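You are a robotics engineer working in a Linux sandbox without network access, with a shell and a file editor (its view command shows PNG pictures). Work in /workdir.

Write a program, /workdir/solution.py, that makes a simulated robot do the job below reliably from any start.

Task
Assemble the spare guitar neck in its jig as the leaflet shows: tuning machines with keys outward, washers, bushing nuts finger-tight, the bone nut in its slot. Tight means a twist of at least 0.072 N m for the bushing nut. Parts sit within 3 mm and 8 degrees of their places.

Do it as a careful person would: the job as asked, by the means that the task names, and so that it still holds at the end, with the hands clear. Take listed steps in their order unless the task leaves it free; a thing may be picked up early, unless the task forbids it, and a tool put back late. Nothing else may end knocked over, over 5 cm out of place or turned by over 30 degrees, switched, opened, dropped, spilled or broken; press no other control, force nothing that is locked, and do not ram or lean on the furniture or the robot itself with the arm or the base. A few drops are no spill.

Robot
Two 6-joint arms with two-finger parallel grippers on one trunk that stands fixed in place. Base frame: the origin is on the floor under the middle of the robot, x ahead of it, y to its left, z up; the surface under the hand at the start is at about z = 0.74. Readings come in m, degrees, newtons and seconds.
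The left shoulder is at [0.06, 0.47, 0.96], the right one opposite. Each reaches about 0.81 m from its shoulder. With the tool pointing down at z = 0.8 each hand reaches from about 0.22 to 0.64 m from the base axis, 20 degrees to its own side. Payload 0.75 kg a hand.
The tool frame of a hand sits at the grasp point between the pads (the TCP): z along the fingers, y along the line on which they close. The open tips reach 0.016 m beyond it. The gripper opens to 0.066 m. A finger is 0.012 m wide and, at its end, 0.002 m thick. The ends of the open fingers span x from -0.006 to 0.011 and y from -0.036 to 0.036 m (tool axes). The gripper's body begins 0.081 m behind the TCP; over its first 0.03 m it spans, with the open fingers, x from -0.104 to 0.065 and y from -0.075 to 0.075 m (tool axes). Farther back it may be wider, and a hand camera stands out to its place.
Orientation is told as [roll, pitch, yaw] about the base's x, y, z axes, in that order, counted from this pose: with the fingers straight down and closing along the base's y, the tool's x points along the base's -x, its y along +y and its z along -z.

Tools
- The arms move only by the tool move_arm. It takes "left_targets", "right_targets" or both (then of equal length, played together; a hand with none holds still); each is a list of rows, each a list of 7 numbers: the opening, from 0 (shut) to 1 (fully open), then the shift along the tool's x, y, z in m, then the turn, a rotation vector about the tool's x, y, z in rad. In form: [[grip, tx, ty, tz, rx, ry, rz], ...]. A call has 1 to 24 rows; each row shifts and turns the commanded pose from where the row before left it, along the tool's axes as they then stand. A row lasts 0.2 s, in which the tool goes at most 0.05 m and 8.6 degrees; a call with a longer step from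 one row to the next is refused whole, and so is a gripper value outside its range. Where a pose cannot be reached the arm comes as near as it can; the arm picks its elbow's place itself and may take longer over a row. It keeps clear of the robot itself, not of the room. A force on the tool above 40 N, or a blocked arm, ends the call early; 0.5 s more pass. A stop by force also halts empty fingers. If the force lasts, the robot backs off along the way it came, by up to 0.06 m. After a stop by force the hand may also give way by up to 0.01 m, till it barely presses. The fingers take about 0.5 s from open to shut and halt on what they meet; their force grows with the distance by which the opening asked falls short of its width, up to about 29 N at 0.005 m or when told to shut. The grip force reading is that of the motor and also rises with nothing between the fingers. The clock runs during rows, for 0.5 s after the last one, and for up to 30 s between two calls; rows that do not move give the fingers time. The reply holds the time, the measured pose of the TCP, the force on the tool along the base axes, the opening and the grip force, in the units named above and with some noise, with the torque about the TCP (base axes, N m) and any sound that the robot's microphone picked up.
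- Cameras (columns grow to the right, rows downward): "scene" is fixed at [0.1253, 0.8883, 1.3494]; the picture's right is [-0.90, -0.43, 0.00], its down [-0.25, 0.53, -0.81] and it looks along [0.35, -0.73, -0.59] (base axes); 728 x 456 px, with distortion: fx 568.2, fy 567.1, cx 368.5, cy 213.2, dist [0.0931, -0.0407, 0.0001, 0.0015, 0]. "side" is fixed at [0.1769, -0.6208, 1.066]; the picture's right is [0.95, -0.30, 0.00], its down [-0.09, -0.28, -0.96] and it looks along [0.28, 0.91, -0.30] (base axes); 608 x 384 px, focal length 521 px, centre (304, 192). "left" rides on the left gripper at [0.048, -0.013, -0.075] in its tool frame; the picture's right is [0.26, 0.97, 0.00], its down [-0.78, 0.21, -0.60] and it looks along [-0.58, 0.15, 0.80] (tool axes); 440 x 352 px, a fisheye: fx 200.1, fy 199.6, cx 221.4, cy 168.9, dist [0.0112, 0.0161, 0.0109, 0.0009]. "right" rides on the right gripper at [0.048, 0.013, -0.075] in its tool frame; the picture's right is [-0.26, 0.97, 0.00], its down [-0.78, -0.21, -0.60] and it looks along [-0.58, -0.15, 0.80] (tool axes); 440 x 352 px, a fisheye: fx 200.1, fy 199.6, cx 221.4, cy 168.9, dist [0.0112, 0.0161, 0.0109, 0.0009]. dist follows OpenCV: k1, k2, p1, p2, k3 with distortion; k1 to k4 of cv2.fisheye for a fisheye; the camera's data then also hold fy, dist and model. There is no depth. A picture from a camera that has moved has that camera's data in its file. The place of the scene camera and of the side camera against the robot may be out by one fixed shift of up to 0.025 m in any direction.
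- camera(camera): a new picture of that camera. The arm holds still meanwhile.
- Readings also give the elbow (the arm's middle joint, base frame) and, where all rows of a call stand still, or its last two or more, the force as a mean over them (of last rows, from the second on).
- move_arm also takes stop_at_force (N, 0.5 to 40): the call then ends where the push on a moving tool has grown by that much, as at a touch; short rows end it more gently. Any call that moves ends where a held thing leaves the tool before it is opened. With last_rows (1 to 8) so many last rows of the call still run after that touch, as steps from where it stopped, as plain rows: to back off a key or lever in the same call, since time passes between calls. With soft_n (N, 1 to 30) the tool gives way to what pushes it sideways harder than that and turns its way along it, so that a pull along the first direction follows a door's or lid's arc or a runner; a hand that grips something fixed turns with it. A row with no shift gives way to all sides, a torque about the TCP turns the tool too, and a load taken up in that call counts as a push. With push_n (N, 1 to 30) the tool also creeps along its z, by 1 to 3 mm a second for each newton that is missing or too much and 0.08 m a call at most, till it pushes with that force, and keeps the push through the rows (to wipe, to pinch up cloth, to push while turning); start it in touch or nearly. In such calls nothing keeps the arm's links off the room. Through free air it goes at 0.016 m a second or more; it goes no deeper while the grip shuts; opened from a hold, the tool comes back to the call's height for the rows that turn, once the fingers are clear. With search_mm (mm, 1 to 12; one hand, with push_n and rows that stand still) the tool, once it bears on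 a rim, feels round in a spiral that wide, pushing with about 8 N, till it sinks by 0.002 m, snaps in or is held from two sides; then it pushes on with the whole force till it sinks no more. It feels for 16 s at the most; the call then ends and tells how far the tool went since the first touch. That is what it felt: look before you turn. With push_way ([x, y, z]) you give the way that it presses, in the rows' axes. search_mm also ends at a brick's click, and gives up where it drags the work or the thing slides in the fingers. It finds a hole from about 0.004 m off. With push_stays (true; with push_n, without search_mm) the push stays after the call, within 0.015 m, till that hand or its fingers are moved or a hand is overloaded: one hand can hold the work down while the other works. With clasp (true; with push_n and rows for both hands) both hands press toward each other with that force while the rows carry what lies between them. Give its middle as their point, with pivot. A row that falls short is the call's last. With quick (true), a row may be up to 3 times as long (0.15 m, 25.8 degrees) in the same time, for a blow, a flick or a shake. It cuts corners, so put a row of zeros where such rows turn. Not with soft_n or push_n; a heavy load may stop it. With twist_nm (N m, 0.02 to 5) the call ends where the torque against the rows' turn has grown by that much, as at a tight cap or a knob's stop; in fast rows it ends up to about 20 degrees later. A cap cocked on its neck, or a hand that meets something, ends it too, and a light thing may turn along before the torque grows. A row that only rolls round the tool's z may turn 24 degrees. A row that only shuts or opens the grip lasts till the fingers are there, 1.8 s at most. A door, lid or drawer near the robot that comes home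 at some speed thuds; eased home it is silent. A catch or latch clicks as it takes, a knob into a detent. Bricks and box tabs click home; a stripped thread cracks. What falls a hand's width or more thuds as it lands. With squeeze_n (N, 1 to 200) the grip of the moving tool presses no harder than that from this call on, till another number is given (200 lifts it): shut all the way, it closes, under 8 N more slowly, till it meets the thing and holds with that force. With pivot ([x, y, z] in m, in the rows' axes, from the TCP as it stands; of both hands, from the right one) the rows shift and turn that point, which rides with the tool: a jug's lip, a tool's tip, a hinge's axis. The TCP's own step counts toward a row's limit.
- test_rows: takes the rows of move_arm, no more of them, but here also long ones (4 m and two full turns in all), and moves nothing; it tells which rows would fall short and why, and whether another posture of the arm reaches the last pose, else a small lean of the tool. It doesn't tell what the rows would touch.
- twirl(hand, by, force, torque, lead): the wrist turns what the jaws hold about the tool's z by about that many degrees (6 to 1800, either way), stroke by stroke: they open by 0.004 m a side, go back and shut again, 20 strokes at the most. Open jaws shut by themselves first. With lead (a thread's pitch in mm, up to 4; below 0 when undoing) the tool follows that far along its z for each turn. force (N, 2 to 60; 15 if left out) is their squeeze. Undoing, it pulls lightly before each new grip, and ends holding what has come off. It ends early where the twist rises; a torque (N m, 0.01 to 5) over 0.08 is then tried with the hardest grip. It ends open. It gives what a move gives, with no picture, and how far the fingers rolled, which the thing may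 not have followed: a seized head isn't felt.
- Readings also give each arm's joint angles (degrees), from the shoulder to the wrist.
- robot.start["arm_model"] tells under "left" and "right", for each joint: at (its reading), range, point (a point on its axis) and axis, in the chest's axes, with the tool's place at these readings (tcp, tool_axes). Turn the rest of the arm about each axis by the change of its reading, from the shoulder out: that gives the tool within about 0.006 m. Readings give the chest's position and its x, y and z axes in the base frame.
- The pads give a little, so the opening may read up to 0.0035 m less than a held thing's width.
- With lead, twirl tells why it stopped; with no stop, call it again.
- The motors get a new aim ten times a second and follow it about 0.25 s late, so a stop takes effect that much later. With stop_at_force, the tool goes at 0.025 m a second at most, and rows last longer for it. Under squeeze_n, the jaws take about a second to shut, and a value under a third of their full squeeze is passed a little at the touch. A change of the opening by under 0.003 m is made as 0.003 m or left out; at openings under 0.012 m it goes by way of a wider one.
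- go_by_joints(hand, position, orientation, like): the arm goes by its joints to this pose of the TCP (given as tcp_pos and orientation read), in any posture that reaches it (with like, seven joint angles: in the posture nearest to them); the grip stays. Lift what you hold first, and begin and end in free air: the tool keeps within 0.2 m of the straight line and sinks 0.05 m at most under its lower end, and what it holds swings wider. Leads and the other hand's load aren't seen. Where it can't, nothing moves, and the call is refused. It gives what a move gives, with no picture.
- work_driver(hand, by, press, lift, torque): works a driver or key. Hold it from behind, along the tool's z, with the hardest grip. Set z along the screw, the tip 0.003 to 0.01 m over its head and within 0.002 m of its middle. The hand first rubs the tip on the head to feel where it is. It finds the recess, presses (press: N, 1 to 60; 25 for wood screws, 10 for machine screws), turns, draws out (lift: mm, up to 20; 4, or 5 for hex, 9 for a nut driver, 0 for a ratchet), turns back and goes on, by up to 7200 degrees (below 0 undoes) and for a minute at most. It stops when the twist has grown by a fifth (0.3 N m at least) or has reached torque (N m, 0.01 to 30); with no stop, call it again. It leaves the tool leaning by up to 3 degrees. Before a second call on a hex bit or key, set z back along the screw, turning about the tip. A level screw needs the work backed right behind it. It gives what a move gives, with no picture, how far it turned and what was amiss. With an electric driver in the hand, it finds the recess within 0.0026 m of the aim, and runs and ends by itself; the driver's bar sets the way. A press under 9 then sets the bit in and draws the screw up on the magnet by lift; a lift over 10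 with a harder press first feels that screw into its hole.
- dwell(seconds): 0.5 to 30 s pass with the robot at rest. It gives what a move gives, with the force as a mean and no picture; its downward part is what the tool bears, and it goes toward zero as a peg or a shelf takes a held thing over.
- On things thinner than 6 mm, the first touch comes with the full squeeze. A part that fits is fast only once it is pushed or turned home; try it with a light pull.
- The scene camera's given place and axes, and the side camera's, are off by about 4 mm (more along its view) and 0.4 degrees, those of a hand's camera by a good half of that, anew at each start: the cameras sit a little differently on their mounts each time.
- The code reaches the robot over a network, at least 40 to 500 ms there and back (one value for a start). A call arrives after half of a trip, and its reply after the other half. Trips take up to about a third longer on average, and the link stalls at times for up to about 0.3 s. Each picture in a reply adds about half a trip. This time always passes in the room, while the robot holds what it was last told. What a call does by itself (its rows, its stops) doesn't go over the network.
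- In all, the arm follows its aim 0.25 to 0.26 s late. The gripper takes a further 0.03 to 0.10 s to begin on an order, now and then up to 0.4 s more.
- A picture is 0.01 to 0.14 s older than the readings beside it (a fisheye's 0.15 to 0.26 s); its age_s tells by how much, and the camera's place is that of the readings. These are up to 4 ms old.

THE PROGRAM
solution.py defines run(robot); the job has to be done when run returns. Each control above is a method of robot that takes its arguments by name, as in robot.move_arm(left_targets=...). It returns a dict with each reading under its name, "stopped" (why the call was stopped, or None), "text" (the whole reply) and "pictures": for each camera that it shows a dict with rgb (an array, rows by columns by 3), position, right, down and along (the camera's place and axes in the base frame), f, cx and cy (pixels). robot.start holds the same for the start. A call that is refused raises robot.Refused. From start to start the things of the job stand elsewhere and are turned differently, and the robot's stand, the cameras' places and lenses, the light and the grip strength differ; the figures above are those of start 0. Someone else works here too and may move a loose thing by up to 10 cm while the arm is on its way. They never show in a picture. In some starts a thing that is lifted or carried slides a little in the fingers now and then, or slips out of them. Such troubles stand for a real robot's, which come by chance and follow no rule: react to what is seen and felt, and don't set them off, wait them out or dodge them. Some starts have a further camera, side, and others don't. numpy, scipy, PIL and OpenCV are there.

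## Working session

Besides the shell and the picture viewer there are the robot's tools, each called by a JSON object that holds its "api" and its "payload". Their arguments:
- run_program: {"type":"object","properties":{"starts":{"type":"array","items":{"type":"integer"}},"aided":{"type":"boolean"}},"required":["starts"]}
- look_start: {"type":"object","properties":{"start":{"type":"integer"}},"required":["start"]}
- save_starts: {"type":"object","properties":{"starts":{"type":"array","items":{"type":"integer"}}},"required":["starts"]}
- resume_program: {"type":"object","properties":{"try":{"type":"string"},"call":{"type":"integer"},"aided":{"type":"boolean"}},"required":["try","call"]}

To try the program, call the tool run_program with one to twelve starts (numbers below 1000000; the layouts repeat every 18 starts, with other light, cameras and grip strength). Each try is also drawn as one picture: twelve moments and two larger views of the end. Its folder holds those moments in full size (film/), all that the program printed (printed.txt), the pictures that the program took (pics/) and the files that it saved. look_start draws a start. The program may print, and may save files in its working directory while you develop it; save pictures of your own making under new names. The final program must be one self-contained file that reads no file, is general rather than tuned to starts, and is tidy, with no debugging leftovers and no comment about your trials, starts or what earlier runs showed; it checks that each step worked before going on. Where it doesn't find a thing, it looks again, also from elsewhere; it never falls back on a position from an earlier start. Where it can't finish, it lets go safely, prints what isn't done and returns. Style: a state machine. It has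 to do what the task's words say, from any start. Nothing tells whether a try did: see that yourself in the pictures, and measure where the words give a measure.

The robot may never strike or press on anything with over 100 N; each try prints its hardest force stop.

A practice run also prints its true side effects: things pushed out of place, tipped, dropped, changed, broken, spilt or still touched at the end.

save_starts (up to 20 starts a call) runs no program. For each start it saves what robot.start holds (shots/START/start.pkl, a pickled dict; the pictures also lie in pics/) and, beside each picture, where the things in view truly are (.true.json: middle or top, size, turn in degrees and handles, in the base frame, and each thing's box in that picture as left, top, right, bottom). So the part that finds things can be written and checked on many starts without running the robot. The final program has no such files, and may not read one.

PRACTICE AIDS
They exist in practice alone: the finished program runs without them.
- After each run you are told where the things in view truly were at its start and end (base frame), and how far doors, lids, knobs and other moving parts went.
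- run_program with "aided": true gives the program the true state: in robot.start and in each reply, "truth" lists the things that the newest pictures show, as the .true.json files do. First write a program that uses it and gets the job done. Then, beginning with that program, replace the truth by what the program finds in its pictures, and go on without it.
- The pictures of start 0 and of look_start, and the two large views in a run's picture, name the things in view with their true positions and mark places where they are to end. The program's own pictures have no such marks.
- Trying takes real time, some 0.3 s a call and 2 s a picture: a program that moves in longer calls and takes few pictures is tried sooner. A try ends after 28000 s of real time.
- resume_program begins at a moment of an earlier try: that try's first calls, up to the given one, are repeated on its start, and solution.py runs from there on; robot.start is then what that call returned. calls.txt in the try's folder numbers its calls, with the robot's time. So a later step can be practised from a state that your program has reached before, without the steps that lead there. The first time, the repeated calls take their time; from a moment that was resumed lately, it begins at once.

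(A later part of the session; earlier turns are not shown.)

```bash
cd /workdir && cat src/e_parts.py
```

```text
# ---------------------------------------------------------------- the small parts and how they are seen

class Outline:
    """Edges by which a bright metal part is recognised; either side of an edge may be the darker one."""

    def __init__(self, *solids):
        self.solids = solids
        self.points, self.ways, self.radii, self.weights = np.zeros((0, 3)), np.zeros((0, 3)), np.zeros(0), np.zeros(0)

    def _add(self, points, ways, radius, weight):
        self.points, self.ways = np.r_[self.points, points], np.r_[self.ways, ways / norm(ways)[:, None]]
        self.radii, self.weights = np.r_[self.radii, [radius] * len(ways)], np.r_[self.weights, [weight] * len(ways)]
        return self

    def rim(self, corners, height, weight=1.0, each=1):
        """A level polygon, with so many points on each side."""
        corners = np.c_[corners, np.full(len(corners), height)]
        sides = np.repeat(np.roll(corners, -1, 0) - corners, each, 0)
        shares = np.tile((np.arange(each) + 1) / (each + 1), len(corners))[:, None]
        return self._add(np.repeat(corners, each, 0) + shares * sides, sides, 0.0, weight)

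    def rod(self, start, end, radius, weight=1.0, count=6):
        points, ways = np.linspace(start, end, count), np.tile(np.subtract(end, start), (count, 1))
        return self._add(points, ways, radius, weight)._add(points, ways, -radius, weight)

    def seen_from(self, eye):
        """Points, directions and weights of the edges that show to an eye, given in the part's own frame."""
        sideways = np.cross(self.ways, eye - self.points)
        points = self.points + self.radii[:, None] * sideways / (norm(sideways)[:, None] + 1e-9)
        distances, shown = norm(points - eye), np.ones(len(points), bool)
        for solid in self.solids:
            near, _, far, _ = solid.crossing(eye, (points - eye) / distances[:, None])
            shown &= np.minimum(far, distances) - near < 0.8
        return points[shown], self.ways[shown], self.weights[shown]


def edge_evidence(picture, outline, poses):
    """For some poses near the first: the sum of the picture's edges along the outline, the weight seen and that due."""
    points, ways, weights = outline.seen_from(carry(inverse(poses[0]), picture.eye))
    pixels = picture.project(carry(poses[0], points))
    along = picture.project(carry(poses[0], points + 0.1 * ways)) - pixels
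    along, shown, sums = along / (norm(along)[:, None] + 1e-9), picture.shows(pixels), np.zeros(len(poses))
    if shown.any():
        cosine, sine = along[shown].T
        tensor = picture.edges(picture.project(points[shown] @ poses[:, :3, :3].transpose(0, 2, 1) + poses[:, None, :3, 3]))
        across = np.maximum((tensor * np.c_[sine * sine, -2 * sine * cosine, cosine * cosine]).sum(-1), 0)
        lengthwise = np.maximum(tensor[..., 0] + tensor[..., 2] - across, 0)
        sums = (np.log1p(np.sqrt(across) / 0.02) - np.log1p(np.sqrt(lengthwise) / 0.02)) @ weights[shown]
    return np.broadcast_arrays(sums, weights[shown].sum(), weights.sum())


def outline_scores(pictures, outline, poses):
    sums, weights, due = np.sum([edge_evidence(picture, outline, poses) for picture in pictures], 0)
    return sums / np.maximum(weights, 0.6 * due / len(pictures))


def fit_outline(pictures, outline, pose, spread, axes=np.eye(4), rounds=7, count=400):
    """The pose at which the outline suits the pictures best, and how well.

    It is sought within about this spread along and about some axes, which are given in the part's frame.
    """
    random = np.random.default_rng(0)
    mean, root = np.zeros(6), np.diag(np.asarray(spread, float))
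    for index in range(rounds):
        steps = mean + random.standard_normal((count * (3 if index == 0 else 1), 6)) @ root.T
        steps[0] = mean
        moves = np.tile(np.eye(4), (len(steps), 1, 1))
        moves[:, :3, :3], moves[:, :3, 3] = Rotation.from_rotvec(steps[:, 3:], degrees=True).as_matrix(), steps[:, :3]
        poses = pose @ axes @ moves @ inverse(axes)
        scores = outline_scores(pictures, outline, poses)
        order = np.argsort(0.01 * ((steps / (np.asarray(spread) + 1e-3)) ** 2).sum(1) - scores)
        elite = steps[order[:12]]
        mean = elite[0] if index < 2 else elite.mean(0)
        root = np.linalg.cholesky(np.cov(elite.T) + 0.12 * root @ root.T + 1e-12 * np.eye(6))
    return poses[order[0]], float(scores[order[0]])


def stadium(half_width, half_length, count=7):
    """Corners of a rectangle whose ends along y are rounded off."""
    angles = np.linspace(0, np.pi, count)
    cap = np.c_[half_width * np.cos(angles), half_length - half_width + half_width * np.sin(angles)]
    return np.r_[cap, -cap]


def grip_at(point, yaw, lean):
    """The tool with the middle of its fingertips at a point."""
    return shift(*point) @ pointing(yaw, lean) @ shift(*-TIP)


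def tip_rise(lean):
    """How far the middle of a leaning fingertip lies above its lower corner."""
    return (TIP_X[1] - TIP_X[0]) / 2 * abs(np.sin(np.radians(lean)))


def lean_of(tool):
    """How far a tool whose fingers close level leans forward."""
    return np.degrees(np.arctan2(-tool[2, 0], -tool[2, 2]))


def corner_grip(height, rise, lean):
    """The tool with its fingertips' lower corner at a height, and their edge at most rise higher on the part's axis."""
    half, angle = (TIP_X[1] - TIP_X[0]) / 2, np.radians(lean)
    ahead = max(half * np.cos(angle) - rise / max(abs(np.tan(angle)), 1e-6), 0.0)
    return grip_at((np.sign(lean) * ahead, 0, height + tip_rise(lean)), 0, lean)


def laid(rotation, centre, height):
    """A posture: a part so turned, with its centre at a height over the origin."""
    return shift(z=height) @ rotation @ shift(*-np.array(centre))


class Part(Body):
    """A small part. Its origin lies in the middle of its underside; TURNS about z leave it as it was.

    It is sought in POSTURES, on the parts board also in those ON_BOARD, and later also in those it may have FALLEN
    into; each comes with the yaws to try. It counts as seen where its OUTLINE scores SURE and its swatch lies within
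    SHADES of the table's brightness.

    The fingers come down at OPENING, within AIM of their place and PRESS beyond it, and read GRIP once they hold it.
    Its MAKESHIFTS are grasps that will do only for moving it. If it lies astray, it is pinched at its HANDLE.
    """

    COUNT, TURNS, AIM, PRESS, SWIVEL, SURE = 6, (0,), 0.8, 0.0, 18.0, 0.8
    POSTURES, ON_BOARD, FALLEN, MAKESHIFTS = [(np.eye(4), range(1))], [], [], []

    def __init__(self, pose):
        super().__init__([], self.SOLIDS)
        self.pose, self.score, self.post, self.done = pose, 0.0, None, False

    @property
    def centre(self):
        return carry(self.pose, self.CENTRE)

    def level_axes(self):
        """The world's axes at the part's centre, in its own frame."""
        return inverse(self.pose) @ shift(*self.centre)

    def doubt(self):
        """Spread of a lying part's pose, in mm and degrees along and about the world's axes."""
        return np.array([0.8, 0.8, 0.3, 0, 0, 1.0])

    def turns(self, pose):
        return self.TURNS

    def grip(self, grasp):
        return self.GRIP

    def swatch(self):
        return carry(self.pose, self.SWATCH)

    def settled(self, pose):
        """The pose into which the part falls when it is let go in this one, just over the table."""
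        postures = [posture @ turn(Z, angle) for posture, _ in self.POSTURES + self.FALLEN for angle in self.TURNS]
        posture = max(postures, key=lambda posture: posture[2, :3] @ pose[2, :3])
        return upright(*carry(pose, self.CENTRE)[:2], 0, heading(pose @ inverse(posture))) @ posture


def astray(pose):
    return tilt_of(pose) > 55


class Machine(Part):
    """A tuning machine; its key points along x."""

    NAME, GRIP, OPENING, AIM = 'tuning machine', (16.5, 21.0), 30.0, 1.2
    CENTRE, HANDLE, POST_GRIP = (0, 0, 5.4), (0, 0, 26), (2.5, 8.5)
    SOLIDS = [Prism(rectangle(-10, 10, -10, 10), 0, 11), Prism(circle(4, 8), 11, 41.5),
              Prism(rectangle(10, 24, -2.5, 2.5), 4, 10), Prism(stadium(7.8, 11.3, 4) + (31, 0), 4, 10)]
    HOUSING, KEY = rectangle(-9.25, 9.25, -9.25, 9.25), stadium(7.2, 11, 9) + (31.1, 0)
    OUTLINE = (Outline(Prism(HOUSING, 0, 10.8), Prism(KEY, 5, 9.1), Prism(circle(2.4), 10.8, 41.5))
               .rim(HOUSING, 10.8, each=6).rim(KEY, 9.1).rim(KEY, 5)
               .rod((12, 0, 7.4), (21, 0, 7.4), 1.85, 0.6, 4).rod((0, 0, 19), (0, 0, 37), 2.5, 0.6))
    SURE, SWATCH, SHADES = 0.66, [(31, y, 8) for y in (-5, 0, 5)], (-0.8, 1)
    POSTURES = [(np.eye(4), range(0, 360, 6))]
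    MAKESHIFTS = [grip_at((0, 0, 22), yaw, lean) for yaw in range(0, 360, 30) for lean in range(-24, 37, 12)]

    def grip(self, grasp):
        return self.POST_GRIP if carry(grasp, TIP)[2] > 15 else self.GRIP

    def grasps(self, pose):
        return [grip_at((0, 0, 5.4 + tip_rise(lean)), yaw, lean) for yaw in (0, 180) for lean in range(-32, 41, 4)]


class Washer(Part):
    NAME, GRIP, OPENING, PRESS = 'washer', (12.5, 16.5), 21.0, 2.0
    THICKNESS, CENTRE, TURNS = 1.8, (0, 0, 0.9), range(0, 360, 24)
    SOLIDS = [Prism(circle(8.2), 0, THICKNESS)]
    OUTLINE = Outline().rim(circle(7.9, 24), THICKNESS).rim(circle(4.6, 16), THICKNESS)
    SWATCH, SHADES = np.c_[circle(6.2, 8), np.full(8, THICKNESS)], (-0.95, 1)
    ON_BOARD = [(shift(z=PEG_SHOULDER - BOARD_TOP), range(1)), (laid(turn(Y, 35), CENTRE, 5.3), range(0, 360, 30))]

    def doubt(self):
        return np.array([0.8, 0.8, 0.6, 3, 3, 3] if tilt_of(self.pose) > 10 else [0.8, 0.8, 0, 0, 0, 0])

    def turns(self, pose):
        """A leaning washer, which slopes down along its x, is taken only by its level diameter."""
        return (0,) if tilt_of(pose) > 10 else self.TURNS

    def grasps(self, pose):
        """Only upright fingers, set down on the surface, catch the rim of a washer that lies flat."""
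        on_peg = abs(pose[2, 3] - PEG_SHOULDER) < 2
        leans = range(12, 45, 4) if tilt_of(pose) > 10 else range(0, 29 if on_peg else 1, 4)
        return [corner_grip(0.0, 0.6, lean) for lean in leans]


class Nut(Part):
    """A bushing nut, standing on its stem; two flats of its head face along y."""

    NAME, GRIP, OPENING = 'bushing nut', (9.0, 12.6), 18.0
    WIDTH, HEIGHT, STEM, TURNS = 10.4, 12.0, 7.0, range(0, 360, 60)
    CENTRE = HANDLE = (0, 0, 9.75)
    SOLIDS = [Prism(circle(6.5, 6), 0, HEIGHT)]
    OUTLINE = (Outline(Prism(circle(5.95, 6), 7.5, HEIGHT), Prism(circle(3.85, 14), 0, 7.5))
               .rim(circle(5.95, 6), HEIGHT, each=4).rim(circle(3.05, 14), HEIGHT, 2).rim(circle(6.2, 6), 7.5, 0.3, each=4)
               .rim(circle(3.9, 14), 0, 0.7).rim(circle(3.05, 14), 0).rod((0, 0, 1), (0, 0, 6), 3.9, 0.5, 4))
    ON_POST = Outline(Prism(circle(2.5), 0, 22)).rim(circle(5.95, 6), HEIGHT, each=4).rim(circle(3.05, 14), HEIGHT)
    SHADES = (-4, -0.55)
    POSTURES = [(np.eye(4), range(0, 60, 15)), (laid(turn(X, 180), CENTRE, 2.25), range(0, 60, 15))]
    FALLEN = [(laid(turn(Y, 90) @ turn(Z, 90), CENTRE, WIDTH / 2), range(0, 360, 15))]
    MAKESHIFTS = [turn(Z, yaw) @ corner_grip(7.6, 1.0, lean) for yaw in (-20, 0, 20) for lean in range(-32, 41, 8)]

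    def doubt(self):
        return np.array([0.8, 0.8, 0, 0, 0, 5.0])

    def swatch(self):
        """The mouth of its bore, if that faces up."""
        mouths = carry(self.pose, [(0, 0, 0), (0, 0, self.HEIGHT)])
        return mouths[mouths[:, 2] > mouths[:, 2].min() + 9]

    def grasps(self, pose):
        return [corner_grip(self.STEM + 0.6, 1.0, lean) for lean in range(0, 41, 4)]


class Bone(Part):
    """The bone nut; it is longest along x."""

    NAME, COUNT, GRIP, OPENING, SWIVEL, HEIGHT = 'bone nut', 1, (38.0, 44.0), 52.0, 0.0, 9.3
    CENTRE = HANDLE = (0, 0, HEIGHT / 2)
    SOLIDS = [Prism(rectangle(-21, 21, -2.5, 2.5), 0, HEIGHT)]
    OUTLINE = Outline(*SOLIDS).rim(SOLIDS[0].outline, HEIGHT, each=8).rim(SOLIDS[0].outline, 0, 0.5, each=8)
    SWATCH, SHADES = [(x, 0, 8) for x in (-14, 0, 14)], (-0.4, 1)
    POSTURES, ON_BOARD = [], [(shift(z=PEDESTAL - BOARD_TOP), range(0, 180, 6))]
    FALLEN = [(np.eye(4), range(0, 180, 6))]

    def grasps(self, pose):
        """By its ends, above what goes into the slot."""
        return [turn(Z, yaw) @ corner_grip(5.0, 0.8, lean) for yaw in (90, -90) for lean in range(0, 41, 4)]


KINDS = (Machine, Bone, Washer, Nut)
```

```bash
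cd /workdir && cat src/f_shop.py
```

```text
# ---------------------------------------------------------------- the bench: what stands where, and what can be done

BACK_LEAN, TIPPING = -36, 84


class Bench:
    """Both arms and everything on the table."""

    def __init__(self, robot):
        self.jig, self.board, self.neck, self.rest = self.bodies = [make_jig(), make_board(), make_neck(), make_rest()]
        self.robot, self.calibration = robot, Calibration(robot.start, self.bodies)
        self.arms = [Arm(robot, side, self.calibration) for side in SIDES]
        self.left, self.right = self.arms
        self.located, self.parts, self.neck_seated = [], [], False
        self.table, self.oriented, self.lost, self.phantoms = None, [], [], []
        self.random, self.whim = np.random.default_rng(0), 0.0

    def look(self, arm):
        """A picture from an arm's camera, which also tells where that arm truly is."""
        picture = arm.picture()
        picture.fits = self.calibration.absorb_edges(picture, self.located)
        return picture

    def take(self, arm):
        """Send the other arm out of this one's way."""
        for other in self.arms:
            home = self.calibration.base @ shift(300, -380 * SIDES[other.side], 930) @ pointing(20 * SIDES[other.side], 0)
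            if other is not arm and norm(other.pose[:3, 3] - home[:3, 3]) > 40:
                other.travel(home)
        return arm

    def supports(self):
        """What a small part may lie on."""
        return [self.jig, self.board, self.rest] + [self.neck] * self.neck_seated

    def nearer_arm(self, point):
        return min(self.arms, key=lambda arm: norm(point - self.calibration.shoulder(arm.side)))

    def known(self, kind):
        return [part for part in self.parts if isinstance(part, kind)]

    def missing(self, kind):
        return kind.COUNT - len(self.known(kind))

    def loose(self, kind):
        return [part for part in self.known(kind) if part.post is None]

    def open_posts(self, kind):
        return [post for post in POSTS if all(part.post != post for part in self.known(kind))]

    def lose(self, part, in_vain=False):
        """Give up what was known of a part, but for the place near which it is to be sought.

        A place where a hand went in vain is less believed from now on.
        """
        self.parts.remove(part)
        self.lost.append(part)
        self.phantoms += [part] * in_vain

    def mistrust(self, part):
        return sum(other.NAME == part.NAME and norm(other.centre[:2] - part.centre[:2]) < 8 for other in self.phantoms)

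    def on_headstock(self, post, height=0.0, yaw=0.0):
        return upright(*carry(self.neck.pose, (*post, HEAD_THICKNESS + height)), yaw)

    def room(self, arm, pose, opening, spared, heights=(3, 12, 30)):
        """Clearance of a hand that comes down to a pose, from everything but the spared things."""
        points, needed = hand_points(arm.side, opening)
        points = np.concatenate([carry(pose, points) + height * Z for height in heights])
        needed, low = np.tile(needed, len(heights)), points[:, 2] < 75
        if not low.any():
            return 10.0
        obstacles = [thing for thing in self.bodies + self.parts if thing not in spared]
        return min(clearance(points[low], needed[low], obstacles), (points[:, 2] - needed).min())

    def widest(self, arm, part, pose):
        """The opening for fingers that come or go beside a part: a wide one is less apt to brush it."""
        openings = part.OPENING + np.array([8.0, 4.0]) * (not part.PRESS)
        return next((opening for opening in openings if self.room(arm, pose, opening, [part]) > 2), part.OPENING)

    def merit(self, arm, part, grasp, poses):
        """How well an arm can hold a part by a grasp in all these poses; below zero where it can't.

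        After a trouble the bench's whim blurs the merits, so that the same way is not tried over and over.
        """
        if not all(arm.reaches(pose @ grasp) for pose in poses):
            return -10.0
        room = min(self.room(arm, pose @ grasp, part.OPENING, [part]) for pose in poses)
        slack = LONGEST_REACH - max(arm.stretch(pose @ grasp) for pose in poses)
        roll = abs(self.calibration.joints(arm.side, poses[0] @ grasp, exact=False)[5])
        ease = min(slack, 10) / 10 + 1.5 * abs((poses[0] @ grasp)[2, 2]) ** 4 - 0.1 * roll
        return room if room < 0 else (min(room, 3.0) + ease) * (1 - self.whim * self.random.random())

    def best_turn(self, arm, part, grasp, pose):
        """Of the poses that are alike for a part, the best for a grasp, with its merit."""
        poses = [pose @ turn(Z, angle) for angle in part.turns(pose)]
        return max(((self.merit(arm, part, grasp, [pose]), pose) for pose in poses), key=lambda entry: entry[0])

    def ways(self, part, rate, grasps=None):
        """Arms and grasps for a part, the best first, each with the merit that rate gives it."""
        ways = [(rate(arm, grasp), arm, grasp)
                for arm in self.arms for grasp in (part.grasps(part.pose) if grasps is None else grasps)]
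        return sorted((way for way in ways if way[0] > 0), key=lambda way: -way[0])

    def best_way(self, part, ways, pose):
        """Of these ways, the best that also works where the part has this pose."""
        best = (0.0, None, None)
        for merit, arm, grasp in ways:
            if merit > best[0]:
                best = max(best, (min(merit, self.best_turn(arm, part, grasp, pose)[0]), arm, grasp), key=lambda way: way[0])
        return best

    def foreseen(self):
        """The bench as it will be with the machines and the neck in the jig, but without the loose parts."""
        later, neck = copy.copy(self), copy.copy(self.neck)
        neck.pose = NECK_SEATED
        later.bodies = [neck if body is self.neck else body for body in self.bodies]
        later.parts = [Machine(pocket_pose(post)) for post in POSTS]
        return later

    def inside_table(self, points):
        """How far these points lie from the table's edge."""
        return (self.table.levels[2:] - points @ self.table.normals[2:].T).min(-1)

    def free_room(self, part, pose):
        """Clearance of a part in a pose from everything else and from the table's edge."""
        corners, others = carry(pose, part.corners), [thing for thing in self.bodies + self.parts if thing is not part]
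        return min(clearance(corners, 2.0, others), self.inside_table(corners).min() / 8)

    def spare_places(self, near):
        """Places on the bare table between the robot and the jig, the nearest to a point first."""
        places = table_grid((-294, -50, -220, 560), 12.0)[:, ::2].reshape(-1, 3)
        places = places[(surface(places, self.bodies) == 0) & (self.inside_table(places) > 15)]
        return places[np.argsort(norm(places[:, :2] - near[:2]))]

    def stopover(self, part, rate):
        """How to take a part and where to put it down, so that it can be taken on well: merit, arm, grasp, pose."""
        first_ways, last_ways = self.takings(part), self.ways(part, rate, part.grasps(np.eye(4)))
        between = np.mean([self.calibration.shoulder(side) for side in SIDES], 0) + 330 * X
        best = (0.0, None, None, None)
        for count, place in enumerate(self.spare_places(between) if first_ways and last_ways else []):
            for yaw in range(0, 360 // len(part.TURNS), 15):
                pose = upright(*place, yaw)
                room = self.free_room(part, pose)
                if room > best[0]:
                    onward = self.best_way(part, last_ways, pose)[0]
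                    if onward > best[0]:
                        merit, arm, grasp = self.best_way(part, first_ways, pose)
                        best = max(best, (min(merit, onward, room), arm, grasp, pose), key=lambda way: way[0])
            if best[0] > 0 and best[0] > min(3.5, first_ways[0][0], last_ways[0][0]) - count / 40:
                break
        merit, arm, grasp, pose = best
        return merit, arm, grasp, self.best_turn(arm, part, grasp, pose)[1] if merit else None

    def resting_poses(self, arm, part, grasp, lean):
        """Roomy poses on the table in which an arm can set a part down with its tool at a lean, the nearest first."""
        later = self.foreseen()
        for place in self.spare_places(part.centre):
            roomy = min(clearance(place + np.c_[circle(14), np.full(12, height)], 0, later.bodies + later.parts)
                        for height in (2, 25)) > 9 and self.inside_table(place) > 35
            for yaw in sorted(range(-180, 180, 15), key=abs) * bool(roomy):
                tool = pointing(arm.bearing(place) + yaw, lean)
                pose = tool @ inverse(grasp)
                lowest = np.r_[carry(pose, part.corners), carry(tool, TIP_CORNERS)][:, 2].min()
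                pose = shift(*(place - carry(pose, part.CENTRE))[:2], -lowest) @ pose
                if (arm.reaches(shift(z=SAFE_HEIGHT) @ pose @ grasp) and self.free_room(part, pose) > 4.5
                        and self.merit(arm, part, grasp, [pose]) > 3.5 * (1 - self.whim)):
                    yield pose

    def pinches(self, part, pose, leans, sides=(0,)):
        """Ways to pinch a part that lies astray, with the tool facing where the part's axis points, or aside from that."""
        inverted = tilt_of(pose) > 160
        yaws = heading(pose) + np.array(part.TURNS) if inverted else [np.degrees(np.arctan2(pose[1, 2], pose[0, 2]))]
        ways = []
        for yaw, lean in itertools.product(np.add.outer(yaws, sides).ravel(), leans):
            point = carry(pose, part.HANDLE) + 2.5 * pointing(yaw, lean)[:3, 2]
            point[2] = max(point[2], surface(point, self.supports()) + 0.4 + tip_rise(lean))
            grasp = inverse(pose) @ grip_at(point, yaw, lean)
            ways += [(self.merit(arm, part, grasp, [pose, shift(z=40) @ pose]), arm, grasp) for arm in self.arms]
        return sorted((way for way in ways if way[0] > 0), key=lambda way: -way[0])

    def takings(self, part, makeshifts=True):
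        """All ways to take a part as it lies, the best first."""
        if astray(part.pose):
            return self.pinches(part, part.pose, range(-32, 45, 4), (0, 180))
        ways = self.ways(part, lambda arm, grasp: self.best_turn(arm, part, grasp, part.pose)[0])
        if makeshifts and max((way[0] for way in ways), default=0) < 4:
            ways += self.ways(part, lambda arm, grasp: 0.8 * self.best_turn(arm, part, grasp, part.pose)[0], part.MAKESHIFTS)
        return sorted(ways, key=lambda way: -way[0])

    def rearrangement(self, part):
        """A move that leaves a part lying better: arm, grasp and the pose in which to set it down.

        One that lies astray is taken with the hand leaning back and set down with it leaning forward, which tips it
        by nearly a quarter turn. Otherwise, or where the hand can't lean back, it is taken as it lies to a roomy place.
        """
        tippings = self.pinches(part, part.pose, [BACK_LEAN]) if astray(part.pose) else []
        for ways, angle in ((tippings, TIPPING), (self.takings(part), 0)):
            for _, arm, grasp in ways[:4]:
                for pose in self.resting_poses(arm, part, grasp, lean_of(part.pose @ grasp) + angle):
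                    then = part.settled(pose)
                    if not astray(then) or all(self.pinches(part, nudge(then, [0, 0, 0, 0, 0, yaw]), [BACK_LEAN])
                                               for yaw in (-0.15, 0.15)):
                        return arm, grasp, pose
        raise Trouble(f'a {part.NAME} cannot be moved from where it lies')

    def hemmed_in(self):
        """A loose part that can be taken now, but hardly once the machines and the neck are in, if there is one."""
        later = self.foreseen()
        for part in self.loose(Nut) + self.loose(Washer):
            then = max((way[0] for way in later.takings(part, False)), default=0)
            if then < 3 and max((way[0] for way in self.takings(part)), default=0) > then + 0.5:
                return part
        return None

    def choose(self, parts, posts, rate):
        """The next move for parts of one kind: part, post, arm, grasp and, if it has to go in two stages, a stopover.

        The parts are shared out among the posts so that as many as possible go straight there.
        """
        rates = [remembered(functools.partial(rate, post)) for post in posts]
        plans = []
        for part in parts:
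            taking = remembered(lambda arm, grasp: self.best_turn(arm, part, grasp, part.pose)[0])
            plans.append([(self.ways(part, lambda arm, grasp: giving(arm, grasp) > 0 and min(
                giving(arm, grasp), taking(arm, grasp))) + [(0.0, None, None)])[0] for giving in rates])
        merits = np.array([[plan[0] for plan in row] for row in plans])
        pairs = sorted(zip(*linear_sum_assignment(-np.sqrt(merits))), key=lambda pair: pair[1])
        for row, column in pairs:
            if merits[row, column] > 2.5:
                return parts[row], posts[column], *plans[row][column][1:], None
        row, column = np.unravel_index(merits.argmax(), merits.shape)
        best = (merits[row, column], parts[row], posts[column], *plans[row][column][1:], None)
        for row in sorted(range(len(parts)), key=lambda row: -parts[row].pose[1, 3]):
            column = dict(pairs).get(row, 0)
            merit, *move = self.stopover(parts[row], rates[column])
            best = max(best, (0.7 * merit, parts[row], posts[column], *move), key=lambda plan: plan[0])
            if best[0] > 2:
                break
        if best[0] > 0:
            return best[1:]
        raise Trouble(f'no {parts[0].NAME} can be reached')


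def remembered(rate):
    """The same rating of an arm and a grasp, worked out only once for each."""
    known = {}

    def recall(arm, grasp):
        key = arm.side, grasp.tobytes()
        if key not in known:
            known[key] = rate(arm, grasp)
        return known[key]

    return recall
```

```bash
cd /workdir && cat src/g_skills.py src/h_neck.py
```

```text
# ---------------------------------------------------------------- handling parts

def sight(pictures, part, spread):
    """Correct a part's pose from pictures of it; tells whether they show it there."""
    pose, part.score = fit_outline(pictures, part.OUTLINE, part.pose, spread, part.level_axes())
    debug('sight', part.NAME, (step_between(part.pose, pose) * [1, 1, 1, 57, 57, 57]).round(1), round(part.score, 2))
    if part.score > 0.7 * part.SURE:
        part.pose = pose
    return part.score > 0.7 * part.SURE


def inspect(bench, arm, part):
    """Look at a part from close by, as it may have been moved or misjudged. Tells whether it lies about as expected."""
    pictures, expected = [bench.look(arm)], part.pose
    seen = sight(pictures, part, 2 * part.doubt())
    if not seen or isinstance(part, Nut):
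        places = table_grid((-6, 6.1, -6, 6.1), 1.0).reshape(-1, 3) + part.centre
        places[:, 2] = surface(places, bench.supports())
        rivals = [rival for rival in recognise(bench, pictures, type(part), places, True) if rival.score > 0.9 * part.SURE]
        debug('rivals', [(round(100 * rival.score), round(tilt_of(rival.pose))) for rival in rivals])
        best = max(rivals, key=lambda rival: rival.score, default=None)
        if best is not None and best.score > part.score + 0.2:
            part.pose = best.pose
        elif not seen:
            bench.lose(part, True)
            raise Trouble(f'a {part.NAME} is not where it was')
    step = step_between(expected, part.pose)
    return norm(step[:3]) < 4 and np.degrees(norm(step[3:])) < 14


def centred(held):
    """A part's pose in the hand once the pads have drawn it to their middle and squared its faces along y."""
    facing = np.sign(held[1, 1]) * (abs(held[1, 1]) > 0.93)
    return nudge(held, np.r_[0, -held[1, 3], 0, np.cross(facing * held[:3, 1], Y)])


def in_hand(bench, arm):
    """Look how a part lies in the hand, where it may have slid or swivelled between the pads; tells whether it's seen.

    One picture can't tell a slide along the line of sight, so none is sought.
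    """
    picture, part, held = bench.look(arm), arm.load, arm.held
    if not arm.holds():
        raise Trouble(f'the fingers have lost a {part.NAME}')
    pinch = carry(held, carry(inverse(held), TIP - 2 * Z) * Z)
    ray = pinch - bench.calibration.mount(arm.side)[:3, 3]
    axes = inverse(held) @ shift(*pinch) @ turn(Y, np.degrees(np.arctan2(ray[0], ray[2])))
    pose, score = fit_outline([picture], part.OUTLINE, arm.load_pose, (1, 0.15, 0, 0, 0, 0), axes)
    swivelled, its_score = fit_outline([picture], part.OUTLINE, arm.load_pose, (1.5, 0.15, 0, 0, part.SWIVEL, 0), axes, count=800)
    angle = np.degrees(norm(step_between(pose, swivelled)[3:]))
    if angle > 4 and its_score > score + 0.12 + angle / 150:
        pose, score = swivelled, its_score
    debug('in hand', (step_between(np.eye(4), inverse(arm.load_pose) @ pose) * [1, 1, 1, 57, 57, 57]).round(1), round(score * 100), round(its_score * 100))
    if score > 0.2:
        part.pose, arm.held = pose, inverse(arm.pose) @ pose
    return score > 0.2


def check_hand(bench, arm):
    if not in_hand(bench, arm):
        raise Trouble(f'a {arm.load.NAME} does not lie well in the hand')


def pick(bench, arm, part, grasp):
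    """Take a part and lift it. Tells whether it did; it doesn't if the part proves to lie otherwise."""
    least, most = part.grip(grasp)
    if not astray(part.pose):
        part.pose = bench.best_turn(arm, part, grasp, part.pose)[1]
    opening = bench.widest(arm, part, part.pose @ grasp)
    bench.take(arm).travel(shift(z=40) @ part.pose @ grasp, opening)
    if not inspect(bench, arm, part):
        return False
    arm.slide(arm.standoff(part.pose @ grasp))
    if not sight([bench.look(arm)], part, part.doubt()):
        return False
    miss = arm.land(part.pose @ grasp, part.AIM, press=part.PRESS)
    debug('landed', miss)
    if norm(miss[:2]) > 3 or miss[2] > 2.5:
        bench.lose(part, True)
        raise Trouble(f'the fingers do not get down round a {part.NAME}')
    if part.PRESS:
        arm.stay()
    arm.set_opening(0)
    debug('picked', (inverse(arm.pose) @ part.pose)[:3, 3] - inverse(grasp)[:3, 3], arm.opening)
    if not least < arm.opening < most:
        arm.set_opening(opening)
        bench.lose(part, True)
        raise Trouble(f'the fingers have missed a {part.NAME}')
    arm.load, arm.held, arm.width = part, centred(inverse(arm.pose) @ part.pose), arm.opening
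    arm.slide(shift(z=15) @ arm.pose)
    in_hand(bench, arm)
    return True


def release(bench, arm):
    """Let go without a jerk and draw the hand up."""
    part, arm.load = arm.load, None
    arm.set_opening(bench.widest(arm, part, arm.pose))
    arm.slide(shift(z=30) @ arm.pose)


def put_down(bench, arm, pose):
    """Set the part that an arm holds down on the bare table."""
    part = arm.load
    arm.travel(arm.standoff(pose @ inverse(arm.held)))
    planned = pose @ inverse(arm.held)
    in_hand(bench, arm)
    tool = max((pose @ inverse(arm.held), planned), key=arm.reaches)
    lowest = np.r_[carry(tool @ arm.held, part.corners), carry(tool, TIP_CORNERS)][:, 2].min()
    miss = arm.land(shift(z=-lowest) @ tool, 2.0, press=2.0)
    debug('put down', arm.load_pose[:3, 3], round(tilt_of(arm.load_pose)), miss)
    part.pose = part.settled(arm.load_pose)
    release(bench, arm)


def set_aside(bench, arm):
    """Empty a hand after a trouble: put down the part that it holds, or take note that it's gone."""
    part = arm.load
    if part.post is not None:
        return release(bench, arm)
    if not arm.holds():
        part.pose = arm.load_pose
        bench.lose(part)
        return release(bench, arm)
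    grasp = inverse(arm.held)
    for lean in sorted(range(-32, 45, 4), key=lambda lean: abs(lean - lean_of(part.settled(arm.load_pose) @ grasp))):
        for pose in bench.resting_poses(arm, part, grasp, lean):
            return put_down(bench, arm, pose)
    raise Trouble(f'there is no room to put down a {part.NAME}')


def rearrange(bench, part):
    arm, grasp, pose = bench.rearrangement(part)
    debug('fetch', 'aside', part.NAME, part.pose[:3, 3], round(tilt_of(part.pose)), arm.side, round(lean_of(part.pose @ grasp)), pose[:2, 3].round(), round(lean_of(pose @ grasp)))
    if pick(bench, arm, part, grasp):
        put_down(bench, arm, pose)


def fetch(bench, kind, posts, rate):
    """Get a part of this kind into a hand that can take it to one of the posts; returns the arm and the post."""
    for _ in range(10):
        if not bench.loose(kind):
            raise Missing(f'no loose {kind.NAME} is in sight')
        ready = [part for part in bench.loose(kind) if not astray(part.pose)]
        if not ready:
            rearrange(bench, bench.loose(kind)[0])
            continue
        part, post, arm, grasp, stopover = bench.choose(ready, posts, rate)
        debug('fetch', kind.NAME, part.pose[:3, 3], round(tilt_of(part.pose)), post, arm.side, round(lean_of(part.pose @ grasp)), None if stopover is None else stopover[:2, 3].round())
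        if pick(bench, arm, part, grasp):
            if stopover is None:
                return arm, post
            put_down(bench, arm, stopover)
    raise Trouble(f'no {kind.NAME} can be brought to its place')


# ---------------------------------------------------------------- tuning machines

def cornered(arm, seat, tilt, inset, height):
    """A machine tipped onto the corner away from its key and toward the arm, so far in from the pocket's corner."""
    side = np.sign((arm.calibration.shoulder(arm.side) - seat[:3, 3]) @ seat[:3, 1])
    corner = np.array([-9.6, 9.6 * side, 0])
    return (seat @ shift(*corner) @ shift(inset, -side * inset, height) @ turn(Y, -tilt) @ turn(X, -side * tilt)
            @ shift(*-corner))


def seat_machine(bench, arm, seat):
    """Dip one corner into the pocket, slide it against both walls and stand the machine up there."""
    def tool(*stage):
        return cornered(arm, seat, *stage) @ inverse(arm.held)

    arm.travel(shift(z=16) @ seat @ inverse(arm.held))
    for _ in range(4):
        check_hand(bench, arm)
        arm.approach(tool(7, 2.5, 0))
        arm.glide(tool(7, 2.5, 0), free=False)
        arm.work([tool(7, -3.5, -1), tool(4, -3.5, -2), tool(0, -3.5, -5), tool(0, 0, -6)], pace=3)
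        off = inverse(seat) @ arm.load_pose
        debug('seat', off[:3, 3], round(tilt_of(off), 1), round(heading(off), 1))
        if norm(off[:2, 3]) < 1.6 and off[2, 3] < 1.5:
            arm.stay()
            arm.load.pose = seat
            return release(bench, arm)
        arm.work([shift(z=8) @ arm.pose])
        arm.slide(shift(z=16) @ seat @ inverse(arm.held))
    raise Trouble('a tuning machine does not go into its pocket')


def check_machine(bench, pictures, machine, post):
    """Look whether a machine stands flat in its pocket; if not, it counts as loose again."""
    machine.pose, machine.post, machine.done = pocket_pose(post), None, False
    if not sight(pictures, machine, (0.8, 0.8, 0.8, 3, 3, 2)):
        bench.lose(machine)
        raise Trouble('a tuning machine is not in its pocket')
    off = inverse(pocket_pose(post)) @ machine.pose
    debug('machine', post, off[:3, 3], round(tilt_of(off), 1), round(heading(off), 1))
    if norm(carry(off, (0, 0, 35))[:2]) > 3.2:
        raise Trouble('a tuning machine stands askew in its pocket')
    machine.pose, machine.post, machine.done = pocket_pose(post), post, True


def fit_machine(bench, post):
    seat, model = pocket_pose(post), Machine(np.eye(4))
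    arm, _ = fetch(bench, Machine, [post],
                   lambda _, arm, grasp: bench.merit(arm, model, grasp, [seat, cornered(arm, seat, 7, 2.5, 2)]))
    machine = arm.load
    seat_machine(bench, arm, seat)
    check_machine(bench, [bench.look(arm)], machine, post)


def check_machines(bench):
    pictures = look_over(bench, [np.array([x, y, 20.0]) for x in (-25, 25) for y in (-25, 25)], distance=170)
    for machine in bench.known(Machine):
        check_machine(bench, pictures, machine, machine.post)


# ---------------------------------------------------------------- the neck

NECK_MASS, NECK_BALANCE, HEEL = 0.45, 262.0, np.array([0.0, 535.0, 0.0])
COLLAR_HEIGHT, CARRYING_HEIGHT = 4.2, 73.0


def sight_neck(bench, spread):
    """Correct the neck's pose from the left hand's picture and the right one's from two sides.

    If the neck is in the left hand, that also tells how it lies there.
    """
    arm, neck = bench.left, bench.neck
    if arm.load is neck and not arm.holds():
        raise Trouble('the fingers have lost the neck')
    expected = arm.load_pose if arm.load is neck else neck.pose
    sides = [bench.right.gazing(np.array([5.0, 5.0, 50.0]), 195, yaw, 42) for yaw in (0, 75)]
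    for widening in (1, 3):
        neck.pose = expected
        bench.calibration.loosen(neck, widening * np.array(spread))
        fits = [bench.look(arm).fits.get(neck, (0, 1))]
        for pose in sorted(sides, key=lambda pose: norm(pose[:3, 3] - bench.right.pose[:3, 3])):
            if norm(pose[:3, 3] - bench.right.pose[:3, 3]) > 10:
                bench.right.travel(pose, FULL_OPENING)
            fits.append(bench.look(bench.right).fits.get(neck, (0, 1)))
        debug('neck', step_between(NECK_SEATED, neck.pose)[:3], np.degrees(step_between(NECK_SEATED, neck.pose)[3:]), np.ravel(fits))
        if sum(fitting > max(15, 0.4 * due) for fitting, due in fits) > 1:
            arm.held = inverse(arm.pose) @ neck.pose
            return
    neck.pose = expected
    if arm.load is not neck:
        bench.located.remove(neck)
    raise Trouble('the neck is not where it should be')


def neck_heights(neck):
    """How far the last pair of holes and the heel lie above their places."""
    return carry(neck.pose, [(0, 40, 0), HEEL])[:, 2] - NECK_SEATED[2, 3]


def on_posts(neck):
    return norm(neck.pose[:2, 3]) < 4 and abs(heading(neck.pose)) < 2 and neck_heights(neck)[0] < 18


def resting_pose(bench):
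    return shift(z=REST_TOP) @ bench.rest.pose


def grasp_neck(bench):
    """Take the neck where it balances, with the right hand's camera over the pockets."""
    arm, neck = bench.left, bench.neck
    for spare, lean in itertools.product((6, 3, 0), range(12, 43, 2)):
        grasp = grip_at((0, NECK_BALANCE, 1 + tip_rise(lean)), -90, lean)
        if all(arm.reaches(shift(spare, -spare) @ pose @ grasp) for pose in (neck.pose, NECK_SEATED, resting_pose(bench))):
            break
    else:
        raise Trouble('the neck is out of reach')
    bench.take(arm).travel(shift(z=45) @ neck.pose @ grasp, FULL_OPENING)
    sight_neck(bench, (3, 3, 1, 0.3, 0.3, 0.5))
    arm.land(neck.pose @ grasp, 1.5)
    arm.set_opening(0)
    if not 38 < arm.opening < 50:
        raise Trouble('the fingers have missed the neck')
    arm.load, arm.held, arm.width = neck, inverse(arm.pose) @ neck.pose, arm.opening
    arm.bear(NECK_MASS)


def move_neck(bench, pose, pace, spread):
    bench.left.slide(pose @ inverse(bench.left.held), pace=pace)
    sight_neck(bench, spread)


def neck_aim(height, pitch):
    return shift(z=height) @ NECK_SEATED @ turn(X, pitch)


def thread_neck(bench):
    """Bring the neck over the jig and lower it, headstock first, till the posts stand through their holes."""
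    neck, start = bench.neck, bench.neck.pose
    for pose in (shift(z=12) @ start, shift(z=CARRYING_HEIGHT - start[2, 3]) @ start):
        move_neck(bench, pose, 12, (2, 2, 2, 1.5, 1.5, 0.5))
    for attempt in range(8):
        move_neck(bench, neck_aim(44, 1.5), 12, (2, 2, 2, 1.5, 1.5, 0.5))
        move_neck(bench, neck_aim(36, 1.5), 4, (1, 1, 1, 0.3, 0.3, 0.3))
        if norm(neck.pose[:2, 3]) < 1.6 + 0.1 * attempt:
            move_neck(bench, neck_aim(20, 1.5), 4, (1, 1, 3, 0.6, 0.3, 0.3))
            if neck_heights(neck)[0] < 28:
                move_neck(bench, neck_aim(9, 1.5), 4, (1, 1, 3, 0.6, 0.3, 0.3))
                if on_posts(neck):
                    return
    raise Trouble('the headstock does not go over the posts')


def jiggle(arm, goal, beat):
    """Go to a pose while the first and the last joint, which leave the height alone, sweep the headstock about."""
    first, last = arm.aimed, arm.calibration.joints(arm.side, goal)
    steps = np.arange(1, 24)
    path = first + (last - first) * np.minimum(steps / 12, 1)[:, None]
    path[:-1, 0] += np.radians(0.16) * np.sin(2 * np.pi * (steps[:-1] + beat) / 17)
    path[:-1, 5] += np.radians(0.46) * np.sin(2 * np.pi * (steps[:-1] + beat) / 6)
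    arm.follow(list(path), free=False)


def seat_neck(bench):
    """With the heel in the air and the headstock resting lightly, work the holes over the machines' collars."""
    arm, neck = bench.left, bench.neck
    for attempt in range(5):
        nose = neck.pose[2, 3] - NECK_SEATED[2, 3] - 6
        jiggle(arm, neck_aim(nose, np.degrees((7 - nose) / NECK_BALANCE)) @ inverse(arm.held), 23 * attempt)
        sight_neck(bench, (1, 1, 3, 1, 0.3, 0.3))
        if neck_heights(neck)[0] < COLLAR_HEIGHT - 1.5:
            return


def lay_neck(bench):
    """Let go of the neck: in the jig if the posts stand through it, else back on its rest."""
    arm, neck = bench.left, bench.neck
    if not arm.holds():
        bench.located.remove(neck)
    elif on_posts(neck):
        arm.work([neck_aim(-2, 0.7) @ inverse(arm.held), neck_aim(-3, 0.2) @ inverse(arm.held)], pace=2)
    else:
        for pose in (arm.load_pose, resting_pose(bench)):
            arm.slide(shift(z=max(CARRYING_HEIGHT + 4 - pose[2, 3], 0)) @ pose @ inverse(arm.held), pace=12)
        arm.work([shift(z=-3) @ resting_pose(bench) @ inverse(arm.held)], pace=4)
    neck.pose, arm.load = arm.load_pose, None
    arm.bear(0.0)
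    arm.work([arm.pose])
    arm.set_opening(FULL_OPENING)
    arm.slide(shift(z=45) @ arm.pose)


def fit_neck(bench):
    """Seat the neck on the machines. One that lies neither there nor on its rest is only put back on the rest."""
    neck = bench.neck
    rests = norm(step_between(neck.pose, resting_pose(bench)) * [1, 1, 1, 300, 100, 300]) < 20
    if rests:
        check_machines(bench)
    grasp_neck(bench)
    if rests:
        thread_neck(bench)
    if on_posts(neck):
        seat_neck(bench)
    lay_neck(bench)
    sight_neck(bench, (1, 1, 3, 0.6, 0.5, 0.3))
    look_over(bench, [np.array([x, y, 40.0]) for x, y in ((20, 400), (-60, 450), (30, 530), (-50, 130))], distance=170)
    debug('neck heights', neck_heights(neck))
    if not on_posts(neck) or neck_heights(neck).max() > 2.2:
        raise Trouble('the neck is not down in the jig')
    bench.neck_seated = True
```

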